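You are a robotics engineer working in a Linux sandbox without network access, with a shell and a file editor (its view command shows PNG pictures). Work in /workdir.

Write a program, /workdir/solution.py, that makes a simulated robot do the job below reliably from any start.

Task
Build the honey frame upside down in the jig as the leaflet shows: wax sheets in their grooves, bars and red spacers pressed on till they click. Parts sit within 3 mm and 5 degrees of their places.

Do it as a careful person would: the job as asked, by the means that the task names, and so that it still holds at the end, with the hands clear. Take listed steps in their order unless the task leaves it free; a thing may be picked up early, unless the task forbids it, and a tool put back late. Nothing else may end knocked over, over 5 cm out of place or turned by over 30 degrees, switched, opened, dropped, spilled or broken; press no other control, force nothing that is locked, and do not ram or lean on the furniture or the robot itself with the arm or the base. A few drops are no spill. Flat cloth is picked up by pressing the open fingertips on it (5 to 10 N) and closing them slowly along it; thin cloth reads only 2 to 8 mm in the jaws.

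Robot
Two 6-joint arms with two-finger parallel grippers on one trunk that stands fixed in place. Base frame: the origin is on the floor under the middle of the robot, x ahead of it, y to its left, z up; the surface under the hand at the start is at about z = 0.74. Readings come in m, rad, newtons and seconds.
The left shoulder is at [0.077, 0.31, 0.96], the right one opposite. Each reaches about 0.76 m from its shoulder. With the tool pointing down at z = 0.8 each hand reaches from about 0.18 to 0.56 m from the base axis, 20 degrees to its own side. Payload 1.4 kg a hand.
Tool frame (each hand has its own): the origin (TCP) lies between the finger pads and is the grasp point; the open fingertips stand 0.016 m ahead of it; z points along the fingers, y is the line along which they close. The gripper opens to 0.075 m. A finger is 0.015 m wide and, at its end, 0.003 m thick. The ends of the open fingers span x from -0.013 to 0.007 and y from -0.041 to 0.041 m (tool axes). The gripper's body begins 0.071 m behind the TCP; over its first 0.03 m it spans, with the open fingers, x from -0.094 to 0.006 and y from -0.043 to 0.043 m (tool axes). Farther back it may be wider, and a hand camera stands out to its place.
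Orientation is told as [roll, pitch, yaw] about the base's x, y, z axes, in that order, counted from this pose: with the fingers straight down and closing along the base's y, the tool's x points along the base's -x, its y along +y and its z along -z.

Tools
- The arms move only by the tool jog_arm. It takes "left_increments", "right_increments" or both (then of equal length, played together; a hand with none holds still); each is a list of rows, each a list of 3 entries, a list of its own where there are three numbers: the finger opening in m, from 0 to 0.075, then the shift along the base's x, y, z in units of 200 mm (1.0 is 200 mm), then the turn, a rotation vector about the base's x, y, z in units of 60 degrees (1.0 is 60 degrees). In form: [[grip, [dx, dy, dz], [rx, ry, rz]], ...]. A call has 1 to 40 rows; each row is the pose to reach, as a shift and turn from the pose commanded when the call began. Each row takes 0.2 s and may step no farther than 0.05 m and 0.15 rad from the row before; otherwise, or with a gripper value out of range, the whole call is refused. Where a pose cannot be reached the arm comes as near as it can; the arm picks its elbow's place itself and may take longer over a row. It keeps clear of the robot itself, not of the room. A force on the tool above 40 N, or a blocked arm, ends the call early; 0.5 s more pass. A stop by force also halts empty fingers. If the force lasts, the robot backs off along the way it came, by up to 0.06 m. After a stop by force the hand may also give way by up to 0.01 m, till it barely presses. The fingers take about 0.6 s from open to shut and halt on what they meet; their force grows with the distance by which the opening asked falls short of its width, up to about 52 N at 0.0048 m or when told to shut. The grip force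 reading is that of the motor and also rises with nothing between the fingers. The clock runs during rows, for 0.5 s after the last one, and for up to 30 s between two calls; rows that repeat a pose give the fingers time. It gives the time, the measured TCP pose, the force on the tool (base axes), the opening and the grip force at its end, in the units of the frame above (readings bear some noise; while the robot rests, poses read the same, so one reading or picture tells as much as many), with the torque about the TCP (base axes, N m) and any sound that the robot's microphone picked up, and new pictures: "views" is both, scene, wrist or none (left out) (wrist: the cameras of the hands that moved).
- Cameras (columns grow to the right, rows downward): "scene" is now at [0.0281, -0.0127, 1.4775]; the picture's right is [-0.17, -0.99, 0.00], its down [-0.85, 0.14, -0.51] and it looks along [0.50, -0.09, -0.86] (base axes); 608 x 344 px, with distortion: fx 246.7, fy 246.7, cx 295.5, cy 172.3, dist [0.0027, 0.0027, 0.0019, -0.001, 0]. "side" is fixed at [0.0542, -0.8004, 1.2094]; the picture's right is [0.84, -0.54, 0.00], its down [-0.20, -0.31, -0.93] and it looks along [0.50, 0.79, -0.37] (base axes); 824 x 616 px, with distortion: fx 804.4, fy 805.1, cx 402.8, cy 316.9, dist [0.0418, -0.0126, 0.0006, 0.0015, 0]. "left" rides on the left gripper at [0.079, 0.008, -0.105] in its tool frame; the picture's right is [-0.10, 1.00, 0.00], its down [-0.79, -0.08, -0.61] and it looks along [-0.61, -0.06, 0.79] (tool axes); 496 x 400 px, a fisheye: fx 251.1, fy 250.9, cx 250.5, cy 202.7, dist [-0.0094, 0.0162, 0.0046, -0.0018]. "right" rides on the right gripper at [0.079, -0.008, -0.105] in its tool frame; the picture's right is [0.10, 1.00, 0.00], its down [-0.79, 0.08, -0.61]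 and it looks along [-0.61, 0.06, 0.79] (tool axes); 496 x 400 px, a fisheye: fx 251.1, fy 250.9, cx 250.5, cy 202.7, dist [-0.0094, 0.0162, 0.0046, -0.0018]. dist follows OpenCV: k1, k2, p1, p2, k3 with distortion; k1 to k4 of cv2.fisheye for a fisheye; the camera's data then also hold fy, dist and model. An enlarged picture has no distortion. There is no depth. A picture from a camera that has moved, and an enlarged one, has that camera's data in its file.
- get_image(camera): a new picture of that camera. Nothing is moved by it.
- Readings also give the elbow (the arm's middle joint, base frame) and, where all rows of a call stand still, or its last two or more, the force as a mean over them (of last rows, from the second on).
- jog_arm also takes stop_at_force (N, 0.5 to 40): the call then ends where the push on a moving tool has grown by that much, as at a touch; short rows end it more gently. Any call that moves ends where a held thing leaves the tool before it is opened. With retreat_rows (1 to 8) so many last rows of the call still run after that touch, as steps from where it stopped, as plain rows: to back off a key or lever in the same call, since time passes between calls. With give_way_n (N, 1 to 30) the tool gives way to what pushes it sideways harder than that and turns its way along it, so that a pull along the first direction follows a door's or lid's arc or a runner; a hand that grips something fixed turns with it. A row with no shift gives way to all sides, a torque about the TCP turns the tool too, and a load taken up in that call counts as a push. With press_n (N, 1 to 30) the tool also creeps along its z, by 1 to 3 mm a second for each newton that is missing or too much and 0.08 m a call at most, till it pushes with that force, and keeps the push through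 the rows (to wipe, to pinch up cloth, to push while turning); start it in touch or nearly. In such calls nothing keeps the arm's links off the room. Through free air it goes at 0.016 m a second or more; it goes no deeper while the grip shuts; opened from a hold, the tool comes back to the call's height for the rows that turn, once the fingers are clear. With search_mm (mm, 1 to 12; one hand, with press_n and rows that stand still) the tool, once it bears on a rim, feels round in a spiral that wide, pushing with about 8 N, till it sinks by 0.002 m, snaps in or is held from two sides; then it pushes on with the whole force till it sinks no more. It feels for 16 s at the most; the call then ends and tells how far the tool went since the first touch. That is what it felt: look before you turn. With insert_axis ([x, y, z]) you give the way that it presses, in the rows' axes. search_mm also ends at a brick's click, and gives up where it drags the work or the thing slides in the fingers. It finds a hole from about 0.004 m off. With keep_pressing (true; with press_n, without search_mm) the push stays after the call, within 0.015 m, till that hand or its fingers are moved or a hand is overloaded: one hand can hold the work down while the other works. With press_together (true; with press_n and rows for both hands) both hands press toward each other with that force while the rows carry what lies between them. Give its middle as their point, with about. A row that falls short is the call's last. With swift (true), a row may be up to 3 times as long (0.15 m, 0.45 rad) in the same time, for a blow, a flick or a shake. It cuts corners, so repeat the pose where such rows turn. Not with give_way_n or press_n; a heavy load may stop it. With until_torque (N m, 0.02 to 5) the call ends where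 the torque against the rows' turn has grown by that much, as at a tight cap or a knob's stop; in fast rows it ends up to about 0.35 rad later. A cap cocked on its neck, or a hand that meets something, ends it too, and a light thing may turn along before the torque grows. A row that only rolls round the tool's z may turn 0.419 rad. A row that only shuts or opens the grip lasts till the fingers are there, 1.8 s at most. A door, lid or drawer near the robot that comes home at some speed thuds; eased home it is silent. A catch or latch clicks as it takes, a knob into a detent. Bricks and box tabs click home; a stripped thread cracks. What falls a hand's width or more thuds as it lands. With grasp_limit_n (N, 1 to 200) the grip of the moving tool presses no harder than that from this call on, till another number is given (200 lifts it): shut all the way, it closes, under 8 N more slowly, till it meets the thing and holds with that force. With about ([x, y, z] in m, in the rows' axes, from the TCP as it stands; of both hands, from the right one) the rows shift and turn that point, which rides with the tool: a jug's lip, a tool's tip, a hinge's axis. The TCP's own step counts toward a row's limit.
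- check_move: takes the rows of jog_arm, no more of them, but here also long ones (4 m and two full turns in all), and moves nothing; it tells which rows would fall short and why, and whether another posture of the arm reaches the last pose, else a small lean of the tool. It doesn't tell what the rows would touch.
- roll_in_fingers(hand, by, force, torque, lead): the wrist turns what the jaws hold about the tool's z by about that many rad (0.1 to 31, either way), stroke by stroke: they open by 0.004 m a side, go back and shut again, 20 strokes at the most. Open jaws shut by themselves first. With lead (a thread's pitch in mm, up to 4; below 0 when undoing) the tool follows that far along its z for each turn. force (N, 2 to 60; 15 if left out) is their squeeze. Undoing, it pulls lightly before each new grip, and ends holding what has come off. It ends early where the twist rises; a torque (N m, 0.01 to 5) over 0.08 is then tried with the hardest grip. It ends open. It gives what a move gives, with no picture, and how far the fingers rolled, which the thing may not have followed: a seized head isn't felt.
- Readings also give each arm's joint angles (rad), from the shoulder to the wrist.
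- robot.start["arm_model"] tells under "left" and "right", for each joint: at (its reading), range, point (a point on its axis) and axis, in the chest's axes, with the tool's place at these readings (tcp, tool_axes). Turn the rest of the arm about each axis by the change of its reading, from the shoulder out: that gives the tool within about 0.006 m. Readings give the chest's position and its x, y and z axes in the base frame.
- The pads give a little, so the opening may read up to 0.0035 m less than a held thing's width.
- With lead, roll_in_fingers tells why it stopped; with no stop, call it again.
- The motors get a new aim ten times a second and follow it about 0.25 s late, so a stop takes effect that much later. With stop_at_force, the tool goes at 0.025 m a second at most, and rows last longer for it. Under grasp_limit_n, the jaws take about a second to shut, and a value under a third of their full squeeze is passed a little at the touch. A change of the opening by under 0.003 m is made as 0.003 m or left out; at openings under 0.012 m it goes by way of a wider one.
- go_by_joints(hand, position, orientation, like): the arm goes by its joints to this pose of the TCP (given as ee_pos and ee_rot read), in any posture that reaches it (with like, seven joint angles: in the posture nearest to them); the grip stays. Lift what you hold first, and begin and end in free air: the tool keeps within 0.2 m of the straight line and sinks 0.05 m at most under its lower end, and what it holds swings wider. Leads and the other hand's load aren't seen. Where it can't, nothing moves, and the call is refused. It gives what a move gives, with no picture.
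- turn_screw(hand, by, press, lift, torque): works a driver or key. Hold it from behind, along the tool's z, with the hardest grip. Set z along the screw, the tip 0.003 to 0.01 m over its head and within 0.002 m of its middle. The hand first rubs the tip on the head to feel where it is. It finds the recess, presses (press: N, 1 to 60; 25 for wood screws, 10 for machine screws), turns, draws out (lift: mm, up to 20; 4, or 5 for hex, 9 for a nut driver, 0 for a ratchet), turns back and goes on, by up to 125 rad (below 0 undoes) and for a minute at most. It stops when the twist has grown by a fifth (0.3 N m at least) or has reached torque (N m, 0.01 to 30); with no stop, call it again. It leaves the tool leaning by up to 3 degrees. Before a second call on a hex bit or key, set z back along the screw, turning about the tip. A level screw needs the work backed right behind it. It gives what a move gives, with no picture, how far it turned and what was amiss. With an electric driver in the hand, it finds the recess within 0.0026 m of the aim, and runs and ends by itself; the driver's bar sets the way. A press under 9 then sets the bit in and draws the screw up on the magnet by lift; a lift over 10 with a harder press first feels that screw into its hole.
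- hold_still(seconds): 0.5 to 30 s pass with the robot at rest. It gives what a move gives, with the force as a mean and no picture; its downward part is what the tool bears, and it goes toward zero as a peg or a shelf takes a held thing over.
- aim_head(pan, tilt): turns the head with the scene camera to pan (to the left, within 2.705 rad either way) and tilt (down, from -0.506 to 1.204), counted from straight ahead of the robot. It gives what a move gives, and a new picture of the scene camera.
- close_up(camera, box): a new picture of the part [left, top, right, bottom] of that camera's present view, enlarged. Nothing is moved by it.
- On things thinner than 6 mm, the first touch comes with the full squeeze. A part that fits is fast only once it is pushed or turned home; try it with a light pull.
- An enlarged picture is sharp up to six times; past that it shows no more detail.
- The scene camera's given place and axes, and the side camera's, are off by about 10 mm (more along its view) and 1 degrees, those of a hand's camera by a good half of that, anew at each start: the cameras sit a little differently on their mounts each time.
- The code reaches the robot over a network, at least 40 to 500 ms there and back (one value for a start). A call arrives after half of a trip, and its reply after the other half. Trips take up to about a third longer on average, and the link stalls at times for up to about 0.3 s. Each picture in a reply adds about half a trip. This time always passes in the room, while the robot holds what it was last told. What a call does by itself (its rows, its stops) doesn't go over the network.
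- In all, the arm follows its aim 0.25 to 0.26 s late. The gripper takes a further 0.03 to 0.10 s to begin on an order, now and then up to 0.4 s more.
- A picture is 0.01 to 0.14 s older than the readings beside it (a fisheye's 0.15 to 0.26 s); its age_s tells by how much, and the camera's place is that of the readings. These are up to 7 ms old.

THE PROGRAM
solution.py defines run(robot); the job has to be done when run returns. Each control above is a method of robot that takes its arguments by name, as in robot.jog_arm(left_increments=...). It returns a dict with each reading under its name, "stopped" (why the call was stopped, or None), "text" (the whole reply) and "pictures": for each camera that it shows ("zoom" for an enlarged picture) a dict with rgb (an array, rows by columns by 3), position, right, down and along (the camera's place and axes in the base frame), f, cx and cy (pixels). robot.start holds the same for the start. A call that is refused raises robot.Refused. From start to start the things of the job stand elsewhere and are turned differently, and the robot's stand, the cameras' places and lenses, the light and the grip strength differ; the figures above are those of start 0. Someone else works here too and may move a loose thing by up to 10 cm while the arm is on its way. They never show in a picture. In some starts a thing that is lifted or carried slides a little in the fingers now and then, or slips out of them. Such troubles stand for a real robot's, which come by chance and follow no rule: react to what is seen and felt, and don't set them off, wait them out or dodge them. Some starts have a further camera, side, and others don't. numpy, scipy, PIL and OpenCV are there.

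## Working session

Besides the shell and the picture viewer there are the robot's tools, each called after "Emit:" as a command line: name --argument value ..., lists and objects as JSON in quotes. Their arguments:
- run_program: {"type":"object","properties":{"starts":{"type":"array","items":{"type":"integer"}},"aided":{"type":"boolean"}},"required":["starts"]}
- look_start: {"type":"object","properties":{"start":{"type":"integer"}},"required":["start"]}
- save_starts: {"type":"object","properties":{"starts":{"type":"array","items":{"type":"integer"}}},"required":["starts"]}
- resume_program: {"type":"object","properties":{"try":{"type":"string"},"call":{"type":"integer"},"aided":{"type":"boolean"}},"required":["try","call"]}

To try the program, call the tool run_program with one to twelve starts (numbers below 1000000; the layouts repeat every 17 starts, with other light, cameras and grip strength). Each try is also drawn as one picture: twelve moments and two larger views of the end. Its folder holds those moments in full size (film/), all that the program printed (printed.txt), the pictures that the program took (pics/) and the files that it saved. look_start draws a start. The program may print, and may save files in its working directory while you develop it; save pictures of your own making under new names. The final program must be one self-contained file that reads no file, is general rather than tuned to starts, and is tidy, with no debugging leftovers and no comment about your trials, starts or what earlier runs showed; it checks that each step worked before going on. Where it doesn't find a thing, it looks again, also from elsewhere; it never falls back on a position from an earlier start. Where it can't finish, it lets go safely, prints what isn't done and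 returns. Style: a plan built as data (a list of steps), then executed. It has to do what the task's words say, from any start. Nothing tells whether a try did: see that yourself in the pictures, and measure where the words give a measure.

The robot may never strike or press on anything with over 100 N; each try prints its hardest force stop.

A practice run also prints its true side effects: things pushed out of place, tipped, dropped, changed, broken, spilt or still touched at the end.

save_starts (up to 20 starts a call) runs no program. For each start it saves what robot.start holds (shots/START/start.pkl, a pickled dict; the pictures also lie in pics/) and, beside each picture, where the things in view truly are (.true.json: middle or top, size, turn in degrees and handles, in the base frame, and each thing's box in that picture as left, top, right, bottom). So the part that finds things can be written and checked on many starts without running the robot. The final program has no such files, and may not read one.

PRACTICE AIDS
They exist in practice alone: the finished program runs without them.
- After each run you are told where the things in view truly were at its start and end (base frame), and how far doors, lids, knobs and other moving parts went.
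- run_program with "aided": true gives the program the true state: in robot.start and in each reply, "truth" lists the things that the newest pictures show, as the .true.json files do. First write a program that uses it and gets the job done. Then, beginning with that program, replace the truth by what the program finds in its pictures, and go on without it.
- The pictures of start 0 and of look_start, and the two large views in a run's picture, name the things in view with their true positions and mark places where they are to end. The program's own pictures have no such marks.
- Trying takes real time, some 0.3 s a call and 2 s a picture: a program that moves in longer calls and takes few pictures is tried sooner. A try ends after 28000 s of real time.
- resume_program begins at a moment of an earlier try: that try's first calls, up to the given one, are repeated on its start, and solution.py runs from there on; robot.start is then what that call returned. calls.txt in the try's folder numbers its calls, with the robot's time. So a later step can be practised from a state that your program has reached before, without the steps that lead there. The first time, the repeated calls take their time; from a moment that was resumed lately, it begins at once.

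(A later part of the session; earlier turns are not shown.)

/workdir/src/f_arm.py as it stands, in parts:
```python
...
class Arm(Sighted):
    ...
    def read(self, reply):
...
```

```bash
cd /workdir && cat src/j_work.py src/k_plan.py
```

```text
# ---------------------------------------------------------------- handling parts

SWERVE = 4.2 * MM    # how far a part may stray sideways as it goes in


class Hands(Cell):
    """Takes parts up, sets them down and presses them home."""

    def expect(self, part, cameras, basis):
        """Looks at a part, which counts as lost if it is not there, and tells how well it was found."""
        rating = self.watch(part, cameras, basis)
        if not rating:
            part.lost = not (self.holder(part) or part.seated)
            part.mirages += [part.T] * part.lost
            raise Trouble(f"the {part.name} is not seen where it should be")
        return rating

    def expect_held(self, arm, cameras, wide=1.0, settling=np.zeros(3)):
        if not arm.holding():
            raise Trouble(f"the {arm.held.name} has left the fingers")
        self.expect(arm.held, cameras, np.c_[turned(arm.T, doubt((2, 0.8, 2), (1, 2, 1)) * wide), np.r_[0, 0, 0, settling]])

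    def look_again(self, part, arm):
        """Seeks a loose part anew, since it may have been shifted or lie otherwise than it seemed to."""
        if part.long:
            self.find(part, self.head, self.table_view(), [part.T @ place(0, y, 0) for y in (0, *both_ways(20, 40, 60, 80, 100))])
        else:
            self.find(part, arm, arm.enlarged((90, 40, 410, 330)), [part.T] * (not part.tumbled()))

    def way_out(self, arm, part, T):
        """The best straight shift that takes the open hand from pose T clear of the part."""
        itself, room, best = Room([part]), self.room(arm, without=[part]), (-np.inf, None)
        for way in (Z, unit(Z - T[:3, 2]), -T[:3, 2], unit(Z - 0.4 * T[:3, 2]), unit(Z + 0.3 * T[:3, 2])):
            far = 0.025
            while far < 0.15 and itself.clearance(hand_balls(shifted(T, way * far), 0.0)) < 0.014:
                far += 0.005
            path = np.array([shifted(T, way * d) for d in np.linspace(0.005, far, 6)])
            qs = arm.joints(path)
            free = np.array([min(arm.clearance(room, q, arm.opening, enough=0.015, grace=8 * MM),
                                 itself.clearance(hand_balls(U, arm.opening), floor=-np.inf) + 5 * MM) for q, U in zip(qs, path)])
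            merit = free.min() + free.mean() - 0.1 * far + 0.3 * min(arm.slack(path).min() - 0.05, 0)
            best = max(best, (merit, way * far), key=lambda option: option[0])
        return best[1]

    def approach(self, part, hold):
        """Takes the hand to just before a hold by sight; gives the tool's pose in that hold."""
        arm = hold.arm
        part.tried.append((arm, part.T @ hold.tool))
        self.make_way(arm)
        arm.opening = gape(hold.width)
        back = self.way_out(arm, part, part.T @ hold.tool)
        planned = shifted(part.T @ hold.tool, back)
        self.go_near(arm, planned)
        for mm in (3, 1, 1, 1):
            rating = self.expect(part, [arm, self.head], self.doubt_about(part, mm))
            if not (part.seated or self.holder(part)) and (mm > 1 if part.tumbled() else rating < 0.45 and part.kind not in (SIDE, WAX)):
                self.look_again(part, arm)
            hover = shifted(part.T @ hold.tool, back)
            if np.linalg.norm(gap(planned, hover) / doubt(25, 20)) > 1:
                raise Trouble(f"the {part.name} has been moved")
            miss = arm.miss(hover, 0.6)
            if miss > 0.012:
                arm.slide(hover, 0.04, tremor=0.5, linger=3)
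            elif miss > 3 * MM:
                arm.steady(hover, 3 * MM, 2)
            if miss < 8 * MM:
                break
        return part.T @ hold.tool

    def grasp(self, part, hold):
        arm, T = hold.arm, self.approach(part, hold)
        grounded = part.kind is not RED and hand_balls(T, hold.width)[:, 2].min() < TABLE_Z + 4 * MM
        near = shifted(T, Z * 4 * MM * grounded)
        arm.slide(near, 0.03)
        arm.steady(near, 1.5 * MM, 4, 0.2 if grounded else 0.6)
        if arm.miss(near) > 4 * MM:
            raise Trouble(f"the hand does not get to the {part.name}")
        if grounded:    # the fingertips rest on the table as they shut, to get as much of a low bar as they can
            for arm.opening in (hold.width + 0.014, hold.width + 0.008):
                arm.slide(T, force=-4.5 * Z, tremor=1.0, linger=7)
        arm.set_opening(0.0, grasp_limit_n=40)
        if not max(hold.width - 0.004, 0.6 * MM) < arm.width < hold.width + 0.006:
            raise Trouble(f"the {part.name} is not between the fingers")
        arm.held, arm.clasp = part, arm.width
        arm.grip = arm.first_grip = inverse(arm.T) @ part.T

    def let_go(self, arm):
        """Opens the hand and draws it away from what is nearest."""
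        part = arm.held or min(self.parts, key=lambda near: Room([near]).distances(arm.T[None, :3, 3]).min())
        arm.held = None
        arm.set_opening(min(max(arm.width + 0.014, arm.opening), WIDE_OPEN))
        arm.withdraw(self.way_out(arm, part, arm.T))

    def bring(self, arm, T, speed=0.008, point=(0, 0, 0), **options):
        """Slides the held part to pose T."""
        arm.slide(T @ inverse(arm.grip), speed, point=apply(T, point), **options)

    def lift(self, arm, entry):
        """Lifts the held part free, upon which it tends to lie flat against the pads; sets it back if it hangs by an edge."""
        part = arm.held
        part.source = Berth(part.T, entry)
        arm.withdraw(Z * (entry + 0.012))
        normal = arm.grip[:3, np.abs(arm.grip[1, :3]).argmax()]
        settling = np.cross(normal * np.sign(normal[1]), Y)
        arm.grip = arm.first_grip = screw(np.r_[0, 0, 0, 0.75 * settling], Z * PAD) @ arm.grip
        arm.arrange()
        self.expect_held(arm, [arm, self.head], 1.5, 0.3 * arm.T[:3, :3] @ settling)
        if arm.purchase() < 2.5 * MM and len(part.tried) < 3:
            self.sink(arm, part.source.T, entry)
            self.let_go(arm)
            raise Trouble(f"the {part.name} has slid in the fingers")

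    def end_pose(self, arm, berth):
        end = letting_go(arm, self.room(arm, alone=True), arm.held, inverse(arm.grip), arm.width, berth)[1]
        if end is None:
            raise Trouble(f"the {arm.held.name} cannot be brought there as it is held")
        return end

    def hand_over(self, giver, meeting, seat):
        """Passes the held part to the other hand, which takes it as the seat needs."""
        part, T = giver.held, self.end_pose(giver, meeting) @ inverse(giver.grip)
        self.go_near(giver, T)
        giver.slide(T, 0.04)
        self.expect_held(giver, [giver, self.head])
        hold = hold_to_carry(self, [self.other(giver)], part, Berth(part.T, 0.0, aloft=True), seat)
        if hold is None:
            raise Trouble(f"the other hand cannot take the {part.name} over")
        self.grasp(part, hold)
        self.let_go(giver)
        self.expect_held(hold.arm, [*self.arms, self.head])

    def line_up(self, arm, target, cameras, tolerance):
        """Brings the held part to the target pose by sight; tells whether it got there."""
        for wide in (1.0, 0.5, 0.3, 0.3, 0.3):
            self.expect_held(arm, cameras, wide)
            T = target @ inverse(arm.grip)
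            miss = arm.miss(T)
            if miss < tolerance:
                break
            if arm.miss(T, 1) > 0.022:
                arm.slide(shifted(T, Z * 0.01), 0.03, tremor=0.5, linger=3)
            else:
                arm.steady(T, tolerance)
            if max(miss, arm.miss(T)) < 2 * tolerance and wide < 1:
                break
        return arm.miss(T) < tolerance + 1.5 * MM

    def notch(self, arm, hover, end, wall):
        """Sets a side bar's leaning foot on its notch, slides it to the notch's wall and rights it; tells whether it caught."""
        for T, force, tremor in ((shifted(hover, -Z * 7 * MM), -1.1 * Z, 0.7),
                                 (shifted(hover, (4 * wall - 8 * Z) * MM), 0.5 * wall - 1.2 * Z, 0.5),
                                 (shifted(end, Z * 9 * MM), 0.3 * wall - 0.6 * Z, 0.7)):
            self.bring(arm, T, tremor=tremor, force=force, linger=4)
            if (arm.held.T - end)[:3, 3] @ wall > 4 * MM or abs((arm.held.T - end)[:3, 3] @ end[:3, 0]) > SWERVE:
                return False
        return True

    def sink(self, arm, end, entry):
        """Feels the held part down towards the pose end, pushing a little where it sticks; gives the height left.

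        It goes no farther once the part swerves, since that would drag along what is under it.
        """
        height = lowest = arm.held.T[2, 3] - end[2, 3]
        newtons = 0.0
        while height > MM and newtons < 3:
            step = min(0.002 if newtons else 0.02 if 0.022 < height < entry - 0.026 else 0.005, height)
            self.bring(arm, shifted(end, Z * (height - step)), 0.008 + step / 3, tremor=0.7, force=-newtons * Z, linger=4)
            *swerve, height = (arm.held.T - end)[:3, 3]
            if np.hypot(*swerve) > SWERVE:
                break
            newtons = 0.0 if lowest - height > max(0.3 * step, MM) else newtons + (1.2 if height > 2.5 * MM else 3)
            lowest = min(lowest, height)
        return height

    def put(self, arm, berth):
        """Brings the held part into a berth and keeps hold of it; gives the cameras that look on."""
        part, end = arm.held, self.end_pose(arm, berth)
        entry = berth.entry - (end - berth.T)[2, 3]
        hover = shifted(end, Z * (entry + 0.005))
        notched, tight = part.kind is SIDE and berth.final, berth.final or part.kind in (SIDE, WAX)
        wall = self.bench.T[:3, 1] * (1 if apply(inverse(self.bench.T), end[:3, 3])[1] < -0.05 else -1)
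        if notched:
            hover = screw(np.r_[-wall * 4 * MM, np.cross(Z, wall) * 5 * DEG], hover[:3, 3] + wall * 4.5 * MM) @ hover
        self.go_near(arm, shifted(hover, Z * 0.012) @ inverse(arm.grip))
        stroke = [arm.joints(between(hover, end, share) @ inverse(arm.grip)) for share in (0, 0.5, 1)]
        points = apply(shifted(end, Z * entry), part.feet)
        if part.long:    # the other hand looks at the half on its own side
            points = np.vstack([points[(points - points.mean(0))[:, 1] * arm.side < 0], points.mean(0)])
        cameras, other = [arm, self.head], self.other(arm)
        for attempt, aside in enumerate(np.outer((0, 0, 0, 1.5, -1.5), end[:3, 0] * MM)):
            above, below = shifted(hover, aside), shifted(end, aside)
            if tight and attempt % 2 == 0 and self.bring_eye(other, points, 0.13, arm.T[:3, 1], attempt > 0, stroke):
                cameras = [other, arm, self.head]
            if self.line_up(arm, above, cameras, (part.kind.play if tight else 4) * MM):
                caught = not notched or self.notch(arm, above, below, wall)
                if caught and self.sink(arm, below, entry) < (4 if tight else 12) * MM:
                    return cameras
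                arm.withdraw(Z * max(above[2, 3] - part.T[2, 3] + 0.004, 0.004))
        raise Trouble(f"the {part.name} does not go in")

    def press(self, arm, part):
        """Pushes down on the part, harder and harder, till it clicks."""
        self.make_way(arm)
        T, point, before = arm.T, apply(arm.T, Z * PAD), self.clicks()
        most = min(arm.might(arm.q, point), part.kind.newtons + 8)
        with contextlib.suppress(Blocked):
            for newtons, tremor in [(newtons, 0.4) for newtons in (7, *np.arange(13, most - 1.5, 4), most)] + [(most, 1.0)]:
                if self.clicks() <= before:
                    arm.slide(T, 0.008, tremor, -Z * newtons, point, linger=3)
        part.snapped |= self.clicks() > before
        arm.slide(shifted(T, -Z * 4 * MM), 0.008, point=point, linger=4, anyhow=True)    # a hand that rose again would undo it
        part.fast |= self.clicks() > before
        part.snapped |= part.fast

    def press_again(self, part, seat):
        """Goes for a part at its seat anew, in one way after another, till there is one more click."""
        before = self.clicks()
        for point, poke in [(point, True) for point in part.kind.pokes] + [(point, False) for point in part.kind.presses]:
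            hold = self.clicks() <= before and hold_to_press(self, part, vec(*point) * MM, poke)
            if hold and poke:
                arm, T = hold.arm, self.approach(part, hold)
                arm.slide(shifted(T, Z * 5 * MM), 0.03)
                arm.steady(shifted(T, Z * 5 * MM), 1.5 * MM)
                arm.slide(T, tremor=0.7, force=-2 * Z, linger=4)
                self.press(arm, part)
                arm.withdraw(self.way_out(arm, part, arm.T))
            elif hold:
                self.grasp(part, hold)
                self.expect_held(hold.arm, [hold.arm, self.head], 0.5)
                self.sink(hold.arm, part.nearest_twin(seat.T), seat.entry)
                self.press(hold.arm, part)
                self.let_go(hold.arm)

    def clicks(self):
        return sum(arm.clicks for arm in self.arms)


# ---------------------------------------------------------------- the job

@dataclass(frozen=True)
class Step:
    title: str
    kind: Kind
    seat: tuple    # of the middle of the part's underside, in mm from that of the jig


PLAN = [
    Step("lay the top bar in the jig, groove up", TOP, (0, 0, 20)),
    Step("press on the right side bar", SIDE, (0, -173.5, 20)),
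    Step("press on the middle side bar", SIDE, (0, 0, 20)),
    Step("press on the left side bar", SIDE, (0, 173.5, 20)),
    Step("slide the left wax sheet into its grooves", WAX, (0, 86.9, 32)),
    Step("slide the right wax sheet into its grooves", WAX, (0, -86.9, 32)),
    Step("press on the bottom bar", BOTTOM, (0, 0, 150)),
    Step("press on the left spacer", RED, (0, 190.3, 20.4)),
    Step("press on the right spacer", RED, (0, -190.3, 20.4)),
]
SETBACKS = 24    # how often things may go wrong before the robot gives up


class Builder(Hands):
    """Carries out the steps of a plan, checks each, and takes stock when something goes wrong."""

    def __init__(self, robot):
        super().__init__(robot)
        self.done, self.silent = {}, []    # the part of each step done; the steps that ended without their click

    def seat(self, step):
        return Berth(self.bench.T @ place(*step.seat), step.kind.entry * MM, final=True)

    def clicks_due(self, *more):
        return sum(bool(step.kind.presses) for step in [*self.done, *more])

    def choose(self, kind, seat):
        """The part to use: one in the hand or at the seat already, else the handiest; a lost one is looked for."""
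        part = min((part for part in self.parts if part.kind is kind and not part.seated),
                   key=lambda part: (not self.holder(part), part.off(seat.T)[0] > 0.03, part.lost,
                                     np.linalg.norm(part.middle() - seat.T[:3, 3] + X * 0.2)))
        if part.lost:
            self.seek(part, seat)
        return part

    def seek(self, part, seat):
        """Looks all over for a lost part, at first only for a clear sight of it."""
        likely = ([part.T] + [shifted(seat.T, Z * rise) for rise in np.arange(0, seat.entry, 0.02)]
                  + [self.bench.T @ T for kind, T in RACKED if kind is part.kind])
        for least in (0.55, 0.35):
            if any(self.find(part, camera, view, likely, least) for camera, view in self.outlooks(part.middle())):
                return
            part.mirages.clear()
        raise Trouble(f"a {part.name} is nowhere to be seen")

    def deliver(self, part, seat):
        """Takes the part to its seat, by way of the table or the other hand if need be; gives the cameras that look on."""
        for _ in range(4):
            source = None if self.holder(part) else where_it_lies(self, part)
            berth, hold = next_leg(self, part, source, seat)
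            if source:
                self.grasp(part, hold)
                self.lift(hold.arm, source.entry)
            if berth.aloft:
                self.hand_over(hold.arm, berth, seat)
                berth = seat
            cameras = self.put(self.holder(part), berth)
            if berth is seat:
                return cameras
            self.let_go(hold.arm)
            part.T = part.nearest_twin(berth.T)
            self.expect(part, cameras, self.doubt_about(part, 3))
        raise Trouble(f"the {part.name} cannot be brought to its place")

    def press_home(self, arm, seat):
        """Presses the held part; if it gives no click and is seen to be astray, it is lifted again."""
        self.press(arm, arm.held)
        if not arm.held.snapped:
            self.expect_held(arm, [arm, self.head])
            if not arm.held.near(seat.T, 9):
                arm.withdraw(Z * seat.entry)
                raise Trouble(f"the {arm.held.name} has not gone into its place")

    def carry_out(self, step):
        """Puts a part in its place and presses it home; its click tells that it sits, else it is checked by sight."""
        seat, cameras = self.seat(step), [self.head]
        part, pressed = self.choose(step.kind, seat), bool(step.kind.presses)
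        if not part.snapped and (pressed or self.holder(part) or not part.near(seat.T, 3)):
            cameras = self.deliver(part, seat)
            if pressed:
                self.press_home(self.holder(part), seat)
        if self.holder(part):
            self.let_go(self.holder(part))
        part.T = part.nearest_twin(seat.T)
        if pressed and self.clicks() >= self.clicks_due(step):
            part.snapped = part.fast = True
        if not part.snapped:
            self.expect(part, cameras, doubt(1.5, 1))
            if not part.near(seat.T, 6 if pressed else 3):
                raise Trouble(f"the {part.name} does not sit in its place")
            self.press_again(part, seat)
        if pressed and not part.snapped and self.silent.count(step) < 2:
            self.silent.append(step)
            raise Trouble(f"the {part.name} has not clicked")
        if step.kind is not WAX:
            part.T = part.nearest_twin(seat.T)
        part.seated, self.done[step] = True, part
        print("done:", step.title)
        self.mend(part.middle())

    def mend(self, spot, thorough=False):
        """Presses anew while a click is missing: the parts that are in doubt, else the others, beginning near the spot."""
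        steps = sorted((step for step in self.done if step.kind.presses), key=lambda step: np.linalg.norm(self.done[step].middle() - spot))
        doubtful = [step for step in steps if not self.done[step].fast]
        for step in doubtful * 2 + steps * (thorough or not doubtful):
            if self.clicks() < self.clicks_due():
                self.press_again(self.done[step], self.seat(step))
                self.done[step].T = self.done[step].nearest_twin(self.seat(step).T)

    def clear_hands(self):
        """Notes what has left the fingers, and gets the empty hands out of the way."""
        for arm in self.arms:
            arm.set_opening(arm.opening)
            if arm.held and not arm.holding():
                part, arm.held = arm.held, None
                part.lost = not part.seated
                part.T = shifted(part.T, Z * (TABLE_Z - apply(part.T, part.rim)[:, 2].min()) * part.lost)
            if arm.held and (arm.held.seated or arm.held.snapped):
                self.let_go(arm)
            if not arm.held and arm.clearance(self.room(arm, alone=True), arm.q) < 0.008 and not self.parked(arm):
                self.let_go(arm)
        for arm in self.arms * 2:
            self.park(arm)

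    def fallen(self):
        """Whether the joined side bars are gone from their places, as the head and then the free hands see it."""
        bars = {part: part.T for part in self.done.values() if part.kind is SIDE and part.snapped}
        for camera in [self.head] + [arm for arm in self.arms if bars and not arm.held]:
            if camera is self.head or self.bring_eye(camera, [bar.middle() for bar in bars], 0.2):
                for bar, T in bars.items():
                    standing, bar.T = self.watch(bar, [camera], doubt(1, 0.5)) > 0.25 and bar.near(T, 4), T
                    if standing:
                        return False
        return bool(bars)

    def inspect(self):
        """Takes back the steps whose parts are seen to have left their places; what is joined cannot have."""
        for step, part in list(self.done.items()):
            if part.snapped and self.clicks() >= self.clicks_due() or part.kind is TOP and self.clicks():
                continue
            T = part.T
            if not self.watch(part, [self.head], doubt(1.5, 1)):
                self.find(part, self.head, self.table_view(), [T])
            if part.near(self.seat(step).T, 7):
                part.T = T
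            else:
                part.seated = part.snapped = part.fast = False
                del self.done[step]
                print("undone:", step.title)

    def stand_down(self):
        """Leaves what is still held where it is safe, and takes the hands away."""
        for arm in self.arms:
            with contextlib.suppress(Trouble):
                if arm.held and arm.holding():
                    self.put(arm, refuge(self, arm.held)[0])
            with contextlib.suppress(Trouble):
                if arm.held:
                    self.sink(arm, shifted(arm.held.T, Z * (TABLE_Z - apply(arm.held.T, arm.held.rim)[:, 2].min())), 0)
                    self.let_go(arm)
        with contextlib.suppress(Trouble):
            self.clear_hands()

    def execute(self, plan):
        for _ in range(SETBACKS):
            try:
                if self.table is None:
                    self.survey()
                self.clear_hands()
                if self.fallen():
                    print("the frame has fallen out of the jig")
                    self.done.clear()
                    break
                if not any(arm.held for arm in self.arms):
                    self.inspect()
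                if len(self.done) == len(plan):
                    self.mend(self.bench.T[:3, 3], thorough=True)
                    break
                for step in plan:
                    if step not in self.done:
                        self.carry_out(step)
            except (Trouble, self.robot.Refused) as trouble:
                print("setback:", trouble)
        self.stand_down()
        for step in plan:
            if step not in self.done:
                print("NOT DONE:", step.title)
        if self.clicks() < self.clicks_due():
            print(f"NOT DONE: {self.clicks_due() - self.clicks()} of the pressed parts did not click home")


def run(robot):
    Builder(robot).execute(PLAN)
```

```bash
cd /workdir && cat dev/lib.py dev/hooks.py dev/drops.py; cat /tmp/driver.py; cat tools/sum.sh tools/L.sh; nproc; free -g
```

```text
import sys,pickle,time,glob,json
for _f in sorted(glob.glob('/workdir/src/[a-y]_*.py')): exec(compile(open(_f).read(),_f,'exec'))
np.set_printoptions(precision=2,suppress=True,linewidth=170)
def draw(v,groups,scale=2,gain=1.2):
    im=cv2.resize(np.clip(v.rgb*gain,0,255).astype(np.uint8),None,fx=scale,fy=scale,interpolation=cv2.INTER_CUBIC)
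    for g in groups:
        if g.view is not v: continue
        uv=v.project(apply(g.body.T,g.local))[0]; m=g.matches(1.2).max(1)/g.worth if hasattr(g,'quality') else np.zeros(len(uv))
        for u,k in zip(uv,m):
            cv2.circle(im,tuple(np.rint(((u+0.5)*scale-0.5)*16).astype(int)),18,(0,60,255) if k>0.4 else (255,0,60),-1,cv2.LINE_AA,4)
    return im
def tile(ims,n,out):
    h=max(i.shape[0] for i in ims); w=max(i.shape[1] for i in ims); W=np.zeros((h*((len(ims)+n-1)//n),w*n,3),np.uint8)
    for k,i in enumerate(ims): W[(k//n)*h:(k//n)*h+i.shape[0],(k%n)*w:(k%n)*w+i.shape[1]]=i
    cv2.imwrite(out,W[...,::-1])
def read_pose(r,h): return pose(r[h+'_ee_pos'],Rotation.from_euler('xyz',r[h+'_ee_rot']).as_matrix()@DOWN)
def true_things(s):
    seen={}
    for f in glob.glob(f'/workdir/shots/{s%17}/pics/*.true.json'):
        for th in json.load(open(f))['things']: seen[(th['name'],tuple(th['centre']))]=th
    return [seen[k] for k in sorted(seen)]
def true_world(s):
    th=true_things(s); y0=min(t['centre'][1] for t in th if t['name']=='side bar')-0.285
    B=[Body('bench',BENCH,pose((.465,y0,.74)))]
    for t in th:
        sh={'frame spacer':SPACER,'grooved top bar':TOP_BAR,'side bar':SIDE_BAR,'thin bottom bar':BOTTOM_BAR,'wax foundation sheet':SHEET}.get(t['name'])
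        if sh: B.append(Body(t['name'],sh,pose((*t['centre'][:2],t['foot_top_z'][0]),turn(Z*(t['yaw']+90)*DEG))))
    return B
# development-only instrumentation, exec'd after lib.py inside a try
import os,builtins,traceback
LOG=open('log.txt','w',buffering=1); COUNT=[0]; CLOCK=[0]; LAST=[None]; TRUTH=[None]; SAVE=[True]; GROUPS=[[]]
def note(*a): builtins.print(f'{CLOCK[0]:6.1f}',*a,file=LOG)
CELL_=[None]
def print(*a):
    if a[0]=='setback:' and CELL_[0].bench: pickle.dump(dump(CELL_[0]),open(f'setback{CLOCK[0]:.0f}.pkl','wb'))
    note('PRINT',*a)
    if a[0]!='done:': builtins.print(f'{CLOCK[0]:.0f}',*[str(x)[:110] for x in a])
SC=np.array([1e3]*3+[180/np.pi]*3)
def A(v,p=1): return np.array2string(np.asarray(v),precision=p,suppress_small=True,max_line_width=200).replace('  ',' ').replace('  ',' ').replace('[ ','[')
def snap(groups,views=None):
    views=views or list(dict.fromkeys(g.view for g in groups))
    if views:
        COUNT[0]+=1; ims=[draw(v,groups,1,1.15) for v in views]
        W=np.zeros((max(i.shape[0] for i in ims),sum(i.shape[1] for i in ims),3),np.uint8); x=0
        for i in ims: W[:i.shape[0],x:x+i.shape[1]]=i; x+=i.shape[1]
        cv2.imwrite(f'v{COUNT[0]:03d}.jpg',W[...,::-1],[1,85])
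    return f'v{COUNT[0]:03d}'
def wrap(cls,name,after=None,before=None):
    glob_=isinstance(cls,dict); f=cls[name] if glob_ else getattr(cls,name)
    def g(*a,**k):
        b=before(*a,**k) if before else None
        r=f(*a,**k)
        if after: after(r,b,*a,**k)
        return r
    if glob_: cls[name]=g
    else: setattr(cls,name,g)
def inb(cell,T): return A(gap(np.eye(4),inverse(cell.bench.T)@T)*SC)
def share(groups):
    n=sum(g.matches(1.2).max(1).sum() for g in groups); w=sum(g.worth.sum() for g in groups); return f'{n/max(w,1):.2f}/{w:.0f}'
RATED=[]
def fit_a(g,b,views,targets,*a,**k):
    FITS[0]+=1; LASTFIT[0]=(g,views,targets); c=CELL_[0]; t=targets[0]
    if len(targets)==1 and isinstance(t,Part) and t not in c.parts and agreement(g,t)>0.3: RATED.append(f"{agreement(g,t):.2f}/{evidence(g):.0f}@{(apply(inverse(c.bench.T),t.middle())*1e3).round().astype(int).tolist()}u{t.T[2,2]:.0f}".replace(' ',''))
LASTFIT=[None]; GUESSES=[]
FITS=[0]; wrap(globals(),'fit',fit_a)
def guess_a(r,b,c,*a):
    g,views,targets=LASTFIT[0]
    GUESSES.append((r.odds,g,{t:agreement(g,t) for t in targets if isinstance(t,Part)},{v:share([x for x in g if x.view is v and not (isinstance(x.body,Part) and not x.body.seated)]) for v in views},{t:share([x for x in g if x.body is t]) for t in targets},r.strays))
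wrap(Cell,'guess',guess_a)
def vdump(v): return {k_:(cv2.imencode('.png',v_)[1] if k_=='rgb' else v_) for k_,v_ in v.__dict__.items() if k_!='smooth'}
def dump(c):
    cams={}
    for cam in [c.head]+c.arms:
        d={k:v for k,v in cam.__dict__.items() if k not in('robot','reply','whole','fingers','palm','links','held')}
        d['whole']={k:v for k,v in cam.whole.__dict__.items() if k not in('smooth','rgb')}; h=getattr(cam,'held',None); d['held']=c.parts.index(h) if h in c.parts else None; cams[cam.name]=d
    return dict(cams=cams,parts=[(p.kind.name,p.T,p.seated) for p in c.parts],lost=[p.lost for p in c.parts],bench=c.bench.T,backdrop=[b.T for b in c.backdrop if b.name=='backdrop'],truth=TRUTH[0],clock=CLOCK[0])
def look_b(c,shots,doubts,**k):
    FITS[0]=0; GUESSES.clear()
    return ([cam.eye() for cam,v in shots],{p:p.T.copy() for p in doubts},time.process_time(),SAVE[0] and pickle.dumps(dict(dump(c),shots=[(cam.name,vdump(v)) for cam,v in shots if v],doubts=[(c.parts.index(p),b) for p,b in doubts.items() if p in c.parts])))
def look_a(found,b,c,shots,doubts,**k):
    t=time.process_time()-b[2]
    if not GUESSES: return
    GROUPS[:]=max(GUESSES,key=lambda g:g[0])[1:]; groups=GROUPS[0]
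    n=snap(groups,[v for cam,v in shots if v])
    s=' '.join(f"{cam.name[0]}:{GROUPS[2].get(v)} d{np.linalg.norm(gap(e,cam.eye())[:3])*1e3:.1f}" for (cam,v),e in zip(shots,b[0]) if v)
    note(n,s,*[f"| {p.name} {'' if p in found else 'NOT '}{GROUPS[1].get(p,0):.2f} {GROUPS[3].get(p)} {inb(c,p.T)} mv{np.linalg.norm(gap(T,p.T)[:3])*1e3:.1f}" for p,T in b[1].items()],f'f{FITS[0]} t{t:.1f}',*[f'stray {k.name} {v}' for k,v in GROUPS[4].items()])
    if SAVE[0]: open(f'{n}.pkl','wb').write(b[3])
wrap(Cell,'look',look_a,look_b)
wrap(Cell,'find_lens',lambda g,b,c,arm: note('lens',arm.name,A(gap(b,arm.lens)*SC)),lambda c,arm:arm.lens.copy())
wrap(Cell,'find_bench',lambda ok,b,c,v: note(snap(LASTFIT[0][0]),'bench',ok and f'{agreement(LASTFIT[0][0],c.bench):.2f}',ok and A(gap(np.eye(4),c.bench.T)*SC)))
wrap(Cell,'find',lambda ok,b,c,p,cam,view,*a,**k: note('find',p.name,cam.name,snap([],[view]) if b[2] else '',ok and inb(c,p.T),ok and truth(c,p),'|',*RATED,f't{time.process_time()-b[1]:.0f}'),lambda c,*a:(RATED.clear(),time.process_time(),c.table is not None))
def route_a(w,b,c,arm,goal,*a,**k):
    t=time.process_time()-b
    if w is None or t>2.5: note('route',arm.name,None if w is None else len(w),*a,f't{t:.1f}')
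wrap(Cell,'stand_off',lambda s,b,c,arm,T: s.any() and note('  off',arm.name[0],'start' if T is arm.T else 'goal',A(s*1e3,0),*[f'{arm.clearance(c.room(arm),arm.joints(U),laden=True)*1e3:.0f}' for U in (T,shifted(T,s))]))
wrap(Arm,'aim_here',lambda r,b,a: note('aim_here',a.name[0],A((a.q-a.aim)*1e3,0)))
wrap(Cell,'route',route_a,lambda *a,**k:time.process_time())
def read_a(r,b,arm,reply):
    CLOCK[0]=reply['clock']; LAST[0]=reply
    for line in reply['text'].split('\n'):
        if not line.startswith(('left_','right_','clock','chest','head pan','left joints','right joints','truth','picture','stops so far')) and line.strip(): note('   >>',line[:260])
wrap(Arm,'read',read_a)
def g6(a,b): return A(gap(a,b)*SC)
def st(arm): return f"w{arm.width*1e3:.1f} F{A(arm.reply.get(arm.name+'_mean force',arm.reply[arm.name+'_wrist_force']))}"
wrap(Arm,'steady',lambda r,b,a,T,*k,**kw: note('  steady',a.name[0],g6(T,a.T),f'miss{a.miss(T)*1e3:.1f}',st(a),'sag',A(a.sag*1e3,0),f'{CLOCK[0]-b:.0f}s'),lambda *a,**k:CLOCK[0])
wrap(Arm,'slide',lambda r,b,a,T,*k,**kw: (a.held and 'point' in kw) or note('  slide',a.name[0],g6(T,a.T),f'miss{a.miss(T)*1e3:.1f}',st(a),*([f'push {-k[2][2]:.0f}'] if len(k)>2 else [])))
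wrap(Arm,'travel',lambda r,b,a,qs,*k,**kw: note('  travel',a.name[0],len(qs),A(qs[-1],2),A((a.q-qs[-1])*1e3,0),st(a)))
wrap(Arm,'set_opening',lambda r,b,a,o,**kw: note('  jaws',a.name[0],f'{o*1e3:.0f}',st(a),LAST[0][a.name+'_grip_force']))
KINDS={'frame spacer':RED,'grooved top bar':TOP,'side bar':SIDE,'thin bottom bar':BOTTOM,'wax foundation sheet':WAX}
def truth(cell,part):
    """true pose of the thing nearest to part, in the bench frame (aided runs)"""
    th=[t for t in (TRUTH[0] or []) if KINDS.get(t['name']) is part.kind]
    if not th: return ''
    y0=round((cell.bench.T[1,3]+0.03)/0.05)*0.05-0.03; c=apply(inverse(cell.bench.T),part.middle())
    t=min(th,key=lambda t:np.linalg.norm(np.array(t['centre'])-(0.465,y0,.74)-c))
    return f"TRUE {A((np.array(t['centre'])-(0.465,y0,.74))*1e3)} yaw {t['yaw']} tilt {t['tilt']} est {A(c*1e3)}"
class Tap:
    def __init__(s,r): s._r=r; s.start=r.start; s.Refused=r.Refused; s.n=0
    def __getattr__(s,n):
        f=getattr(s._r,n)
        def g(**k):
            r=f(**k); s.n+=1
            if r.get('truth'): TRUTH[0]=r['truth']['things'] if isinstance(r['truth'],dict) else r['truth']
            return r
        return g
def desc(h,p):
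    if not h: return 'NONE'
    T=p.T@h.tool; return f"{h.arm.name[0]}{h.cost:.2f}@{(apply(h.tool,Z*.01)*1e3).round().astype(int).tolist()} w{h.width*1e3:.0f} t{np.degrees(np.arccos(-T[2,2])):.0f} k{np.degrees(np.arcsin(abs(T[2,1]))):.0f}".replace(', ',',')
def lag(a):
    g=gap(chain(a.side,a.q)[0],chain(a.side,a.aim)[0]); return f'{np.linalg.norm(g[:3]):.3f} {np.linalg.norm(g[3:]):.2f}'
wrap(Hands,'bring',lambda r,b,c,arm,T,*a,**k: note('    part',inb(c,arm.held.T),A(k['force']) if 'force' in k else '',st(arm),*(['lag',lag(arm)] if np.linalg.norm(k.get('force',0))>5 else [])))
for _n in ('grasp','lift','put','press','let_go','hand_over'):
    wrap(Hands,_n,(lambda n:lambda r,b,c,*a,**k: note('==',n,'done',f'clicks {c.clicks()}' if n=='press' else f'purchase {a[0].purchase()*1e3:.1f}' if n in('lift','put') else '',truth(c,b) if b else ''))(_n),lambda c,x,*a,**k: x if isinstance(x,Part) else x.held)
wrap(globals(),'next_leg',lambda r,b,c,p,src,seat: note('#####',p.name,'SEAT' if r[0] is seat else 'via',inb(c,r[0].T),desc(r[1],p),f't{time.process_time()-b:.1f}'),lambda *a:time.process_time())
wrap(globals(),'hold_to_press',lambda h,b,c,p,pt,poke: note('### press',p.name,A(pt*1e3),'poke'*poke,desc(h,p)))
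wrap(Cell,'__init__',lambda r,b,c,robot: CELL_.__setitem__(0,c))
_run=run
LAYOUT=[None]; SETUP=[lambda s:None]
def run(robot):
    tr=robot.start.get('truth'); tr=tr['things'] if isinstance(tr,dict) else tr
    for k in range(17 if tr else 0):
        a,b=([t['centre'] for t in th if t['name']=='grooved top bar'][0] for th in (tr,true_things(k)))
        if np.allclose(a,b,atol=0.0025): LAYOUT[0]=k
    note('layout',LAYOUT[0]); SETUP[0](LAYOUT[0])
    try: _run(Tap(robot))
    except BaseException: note(traceback.format_exc()); raise
    finally: note('END cpu',round(time.process_time()))
# practice: the hand lets a part fall on purpose, turned over
DROPS=[]; RNG=np.random.default_rng(5)
_lift=Hands.lift
def lift(c,arm,entry):
    _lift(c,arm,entry); part=arm.held
    if not DROPS or DROPS[0][0] is not part.kind: return
    kind,lo,hi=DROPS.pop(0); room=c.room(arm)
    for _ in range(20000):
        R=turn(Z*RNG.normal()*0.15)@turn(Y*RNG.uniform(-np.pi,np.pi))@TWINS[RNG.integers(2)][:3,:3] if part.long else Rotation.from_quat(RNG.normal(size=4)).as_matrix()
        if not lo<np.degrees(np.arccos(R[2,2]))<hi: continue
        m=apply(c.bench.T,(RNG.choice([RNG.uniform(-.12,-.08),RNG.uniform(.07,.09)]),RNG.uniform(-.04,.04) if part.long else RNG.uniform(-.2,.2),RNG.uniform(.05,.11)))
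        U=pose(m-R@part.centre,R)@inverse(arm.grip)
        if arm.slack(U)>0.1 and arm.clearance(room,arm.joints(U),laden=True)>0.02: break
    else: note('no drop pose'); return
    c.go_near(arm,U); arm.slide(U,0.04); note('DROPPING',inb(c,part.T)); arm.set_opening(0.07); raise Blocked('dropped on purpose')
Hands.lift=lift
def setup(k):
    global RNG; RNG=np.random.default_rng(k+SEED)
    steps,drops=CASES[k]; PLAN[:]=[PLAN[i] for i in steps]; DROPS[:]=drops
SETUP[0]=setup
_choose=Builder.choose
def choose(c,kind,seat):
    p=next((p for p in c.parts if p.kind is kind and p.tried and not p.seated),None)
    if not p: return _choose(c,kind,seat)
    if p.lost: c.seek(p,seat)
    return p
Builder.choose=choose
exec(open('/workdir/dev/lib.py').read()); exec(open('/workdir/dev/hooks.py').read())
SETBACKS=7
#!/bin/bash
# sum.sh RUN : one line per start
for d in /workdir/runs/$1_start*; do s=${d##*start}; echo "$s L$((s%17)) snaps $(grep -o 'heard:.*' $d/log.txt | grep -o 'snap' | wc -l) pops $(grep -o 'heard:.*' $d/log.txt | grep -o 'pop' | wc -l) thud $(grep -c thud $d/log.txt) done $(grep -c 'PRINT done' $d/log.txt) setb $(grep -c 'PRINT setback' $d/log.txt) via $(grep -c '##### .* via' $d/log.txt) repress $(grep -c '### press' $d/log.txt) noroute $(grep -c 'route.*None' $d/log.txt) leant $(grep -c 'leant' $d/log.txt) purch $(grep 'lift done' $d/log.txt | grep -o 'purchase [-0-9.]*' | cut -d' ' -f2 | cut -d. -f1 | tr '\n' ' ') $(tail -1 $d/log.txt | sed 's/ \+/ /g')"; done
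#!/bin/bash
# L.sh run start t0 t1
awk -v a=$3 -v b=$4 '$1+0>=a && $1+0<=b' /workdir/runs/$1_start$2/log.txt | sed -E 's/\[-0\. -0\. -0\.\]//; s/ +/ /g; s/-0\. /0 /g; s/\. / /g; s/\.\]/]/g' | cut -c1-${5:-190}
2
               total        used        free      shared  buff/cache   available
Mem:               3           0           3           0           0           3
Swap:              0           0           0
```

```bash
cd /workdir && cat dev/study2.py
```

```text
exec(open('/workdir/dev/lib.py').read())
class Fake:
    def __init__(s,k): s.start=pickle.load(open(f'/workdir/shots/{k}/start.pkl','rb'))
class Bare:
    def bare(s,p): return True
KIND={'frame spacer':RED,'grooved top bar':TOP,'side bar':SIDE,'thin bottom bar':BOTTOM,'wax foundation sheet':WAX}
def fake_cell(s):
    c=Builder(Fake(s)); W=true_world(s); c.bench=Body('bench',BENCH,W[0].T,False); c.parts=[Part(KIND[b.name],b.T) for b in W[1:]]; c.backdrop=[Body('wall',WALL,c.bench.T)]; c.table=Bare()
    return c
def desc(h,p):
    if not h: return 'NONE'
    T=p.T@h.tool; return f"{h.arm.name[0]}{h.cost:.1f}@{(apply(h.tool,Z*.01)*1e3).round().astype(int).tolist()[1:]}w{h.width*1e3:.0f}t{np.degrees(np.arccos(-T[2,2])):.0f}k{np.degrees(np.arcsin(abs(T[2,1]))):.0f}".replace(', ',',').replace('k0','')
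if __name__=='__main__':
  which=eval(sys.argv[1])
  for s in map(int,sys.argv[2:]):
    c=fake_cell(s); out=[]; t=time.time()
    for i,step in enumerate(PLAN):
        seat=c.seat(step); p=c.choose(step.kind,seat); o=''; src=Berth(p.T,.025 if p.kind in(SIDE,WAX) else .01); B=None
        try:
          for _ in range(3*(i in which)):
            if src.aloft: B,h=seat,hold_to_carry(c,[c.other(h.arm)],p,src,seat)
            else: B,h=next_leg(c,p,src,seat)
            o+=desc(h,p); p.T=B.T; src=B
            if B is seat:
                o+='s%.2f'%max(slack(h.arm.joints(seat.T@tw@h.tool)) for tw in TWINS); break
            g=gap(np.eye(4),inverse(c.bench.T)@B.T); o+=f'>({g[0]*1e3:.0f},{g[1]*1e3:.0f},{np.degrees(g[5]):.0f}{",air%.0f"%np.degrees(np.arccos(B.T[2,2])) if B.aloft else ""})'
        except Trouble: o+='NONE'
        if o: out.append(o)
        p.T=seat.T; p.seated=True
    print(s,round(c.bench.T[1,3],2),' | '.join(out),f'{time.time()-t:.0f}s',flush=True)
```

```bash
cd /workdir && (timeout 550 python3 dev/study2.py "range(9)" 0 1 2 3 4 5 6 7 8 > /tmp/s2a.txt 2>&1 &  timeout 550 python3 dev/study2.py "range(9)" 9 10 11 12 13 14 15 16 > /tmp/s2b.txt 2>&1; wait); cat /tmp/s2a.txt /tmp/s2b.txt | cut -c1-330
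```

```text
0 -0.03 r0.8@[25,13]w22t33k15s0.62 | l1.5@[0,100]w9t80s0.19 | l0.5@[0,80]w9t25s0.19 | l0.2@[0,100]w9t15s0.38 | r0.2@[-15,100]w2t65s0.46 | r0.1@[0,88]w2t50s0.48 | r0.8@[-60,4]w10t32k11s0.48 | l0.4@[0,12]w37t50s0.54 | l0.2@[0,10]w20t25>(-90,-60,30)r0.3@[0,12]w37t35s0.48 23s
1 -0.08 r0.1@[25,11]w22t40s0.47 | r1.8@[0,126]w9t80s0.20 | l1.3@[0,80]w9t45s0.30 | l0.2@[0,100]w9t15s0.30 | r0.1@[-15,100]w2t60s0.48 | r0.2@[-15,88]w2t55s0.48 | r0.8@[-110,11]w10t45k6s0.48 | l0.8@[0,12]w37t50s0.55 | l0.0@[0,10]w20t25>(-90,0,30)r0.3@[0,12]w37t35s0.42 27s
2 0.02 l0.1@[25,10]w22t35s0.43 | l1.3@[0,60]w9t65s0.26 | l0.3@[0,100]w9t25s0.29 | l0.2@[0,80]w22t10s0.40 | r0.7@[-15,100]w2t60s0.32 | r0.1@[0,88]w2t50s0.47 | l0.9@[60,4]w10t32k11s0.46 | l0.3@[0,12]w37t35s0.49 | l0.0@[0,9]w37t10>(-90,-60,30)r0.3@[0,12]w37t35s0.50 15s
3 -0.03 r0.2@[-25,11]w22t40s0.47 | l1.5@[0,100]w9t80s0.19 | l0.5@[0,80]w9t25s0.19 | l0.2@[0,100]w9t15s0.38 | r0.2@[-15,100]w2t65s0.46 | r0.1@[0,88]w2t50s0.48 | r0.8@[-60,4]w10t32k11s0.48 | l0.4@[0,12]w37t50s0.54 | l0.9@[0,11]w20t50>(-90,-120,0)r0.3@[0,12]w37t35s0.48 47s
4 -0.03 r0.4@[-25,10]w22t35s0.44 | l1.5@[0,100]w9t80s0.19 | l0.5@[0,80]w9t25s0.19 | l0.2@[0,100]w9t15s0.38 | r0.2@[-15,100]w2t65s0.46 | r0.1@[0,88]w2t50s0.48 | r0.8@[-60,8]w10t32k11s0.47 | l0.9@[0,12]w37t30s0.02 | r0.9@[0,12]w37t30s0.46 12s
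5 0.07 l0.1@[25,10]w22t25s0.42 | l1.3@[0,80]w9t50s0.28 | l0.2@[0,115]w9t20s0.31 | l0.2@[0,80]w22t15s0.45 | r0.4@[-60,88]w2t35>(-104,-161,44,air30)l0.2@[-30,100]w2t80s0.47 | r0.2@[15,88]w2t50s0.42 | l0.8@[40,4]w10t36k11s0.52 | l0.5@[0,12]w37t50s0.23 | l0.0@[0,12]w37t15>(-90,-120,30)r0.7@[0,12]w37t30s0.33 45s
6 -0.03 l1.7@[-140,15]w22t42k24s0.84 | l1.5@[0,100]w9t80s0.19 | l0.5@[0,80]w9t25s0.19 | l0.2@[0,100]w9t15s0.38 | r0.2@[-15,100]w2t65s0.46 | r0.1@[0,88]w2t50s0.48 | r1.2@[-110,12]w10t33k15s0.57 | l0.4@[0,12]w37t50s0.54 | l0.0@[0,10]w37t20>(-90,-60,30)r0.3@[0,12]w37t35s0.48 33s
7 0.02 l1.4@[-140,15]w22t44k21s0.68 | l1.3@[0,60]w9t65s0.26 | l0.3@[0,100]w9t25s0.29 | l0.2@[0,80]w22t10s0.40 | r0.7@[-15,100]w2t60s0.32 | r0.1@[0,88]w2t50s0.47 | r0.5@[-110,10]w10t30s0.30 | l0.4@[0,12]w37t50s0.41 | l0.0@[0,12]w37t15>(-90,60,60)r0.3@[0,12]w37t35s0.50 26s
8 0.02 l0.1@[25,10]w22t20s0.31 | l1.3@[0,80]w9t65s0.26 | l0.3@[0,100]w9t25s0.29 | l0.2@[0,80]w22t10s0.40 | r0.7@[-15,100]w2t60s0.32 | r0.1@[0,88]w2t50s0.47 | r0.5@[-110,10]w10t30s0.30 | l0.3@[0,12]w37t35s0.49 | l0.4@[0,11]w37t45>(-90,-240,0)r0.4@[0,12]w37t30s0.47 37s
9 -0.03 r0.1@[25,9]w22t15s0.28 | l1.5@[0,100]w9t80s0.19 | l0.5@[0,80]w9t25s0.19 | l0.2@[0,100]w9t15s0.38 | r0.2@[-15,100]w2t65s0.46 | r0.1@[0,88]w2t50s0.48 | l0.5@[110,10]w10t30s0.29 | l0.7@[0,12]w37t30s0.44 | l0.6@[0,12]w37t40>(-90,-180,0)r0.4@[0,12]w37t30s0.49 37s
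10 -0.08 r0.1@[25,8]w22t5s0.29 | r1.8@[0,126]w9t80s0.20 | l1.3@[0,80]w9t45s0.30 | l0.2@[0,100]w9t15s0.30 | r0.1@[-15,100]w2t60s0.48 | r0.2@[-15,88]w2t55s0.48 | r0.4@[-20,10]w10t30s0.31 | l1.2@[0,12]w37t25s0.07 | l0.2@[0,10]w37t35>(-90,-120,0)r0.3@[0,12]w37t35s0.42 31s
11 -0.13 r0.1@[-25,9]w22t20s0.37 | r1.4@[0,80]w9t70s0.32 | r1.1@[0,126]w22t80s0.13 | l0.3@[0,80]w9t20s0.30 | r0.1@[-15,88]w2t55s0.49 | r1.1@[-60,88]w2t20s0.37 | r0.6@[-20,8]w10t27k11s0.50 | l1.3@[0,12]w37t50s0.53 | l0.0@[0,10]w20t35>(-90,60,0)r0.4@[0,12]w37t30s0.43 26s
12 -0.03 r0.1@[-25,11]w22t40s0.47 | l1.5@[0,100]w9t80s0.19 | l0.5@[0,80]w9t25s0.19 | l0.2@[0,100]w9t15s0.38 | r0.2@[-15,100]w2t65s0.46 | r0.1@[0,88]w2t50s0.48 | r0.8@[-60,4]w10t32k11s0.48 | l0.4@[0,12]w37t30s0.44 | l0.0@[0,12]w37t25>(-90,-120,30)r0.3@[0,12]w37t35s0.48 18s
13 -0.03 r0.1@[-25,11]w22t40s0.47 | l1.5@[0,100]w9t80s0.19 | l0.5@[0,80]w9t25s0.19 | l0.2@[0,100]w9t15s0.38 | r0.2@[-15,100]w2t65s0.46 | r0.1@[0,88]w2t50s0.48 | r0.8@[-60,4]w10t32k11s0.48 | l0.4@[0,12]w37t30s0.44 | l0.0@[0,9]w37t15>(-90,-60,60)r0.3@[0,12]w37t35s0.48 17s
14 -0.08 r0.1@[25,8]w22t5s0.29 | r1.8@[0,126]w9t80s0.20 | l1.3@[0,80]w9t45s0.30 | l0.2@[0,100]w9t15s0.30 | r0.1@[-15,100]w2t60s0.48 | r0.2@[-15,88]w2t55s0.48 | r0.4@[-20,10]w10t30s0.31 | l0.8@[0,12]w37t50s0.55 | l0.0@[0,9]w37t10>(-90,0,30)r0.3@[0,12]w37t35s0.42 25s
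15 0.07 l0.1@[25,10]w22t30s0.45 | l1.3@[0,80]w9t50s0.28 | l0.2@[0,115]w9t20s0.31 | l0.2@[0,80]w22t15s0.45 | r0.4@[-60,88]w2t35>(-104,-161,44,air30)l0.2@[-30,100]w2t80s0.47 | r0.2@[15,88]w2t50s0.42 | l0.7@[40,4]w10t36k11s0.52 | l0.3@[0,12]w37t35s0.43 | l0.2@[0,10]w37t35>(-90,-300,30)r0.7@[0,12]w37t30s0.33 56s
16 -0.03 r0.1@[-25,11]w22t40s0.47 | l1.5@[0,100]w9t80s0.19 | l0.5@[0,80]w9t25s0.19 | l0.2@[0,100]w9t15s0.38 | r0.2@[-15,100]w2t65s0.46 | r0.1@[0,88]w2t50s0.48 | r1.2@[-154,12]w10t36k11s0.54 | l0.4@[0,12]w37t50s0.54 | l0.0@[0,10]w37t25>(-90,-120,30)r0.3@[0,12]w37t35s0.48 27s
```

```bash
cd /workdir && cat > solution.py <<'EOF'
exec(open('/workdir/dev/lib.py').read()); exec(open('/workdir/dev/hooks.py').read()); exec(open('/workdir/dev/drops.py').read())
SETBACKS=9; SEED=0
T1=([0],[(TOP,70,110)]); T2=([0],[(TOP,155,180)]); S1=([0,2],[(SIDE,60,120)]); R1=([0,7],[(RED,70,120)]); R2=([0,8],[(RED,140,180)])
CASES={7:T2,8:T2,9:T1,10:T2,11:T2,12:S1,13:S1,14:S1,15:R1,16:R2,0:R2,1:R1}
EOF
```

```text
(no output)
```

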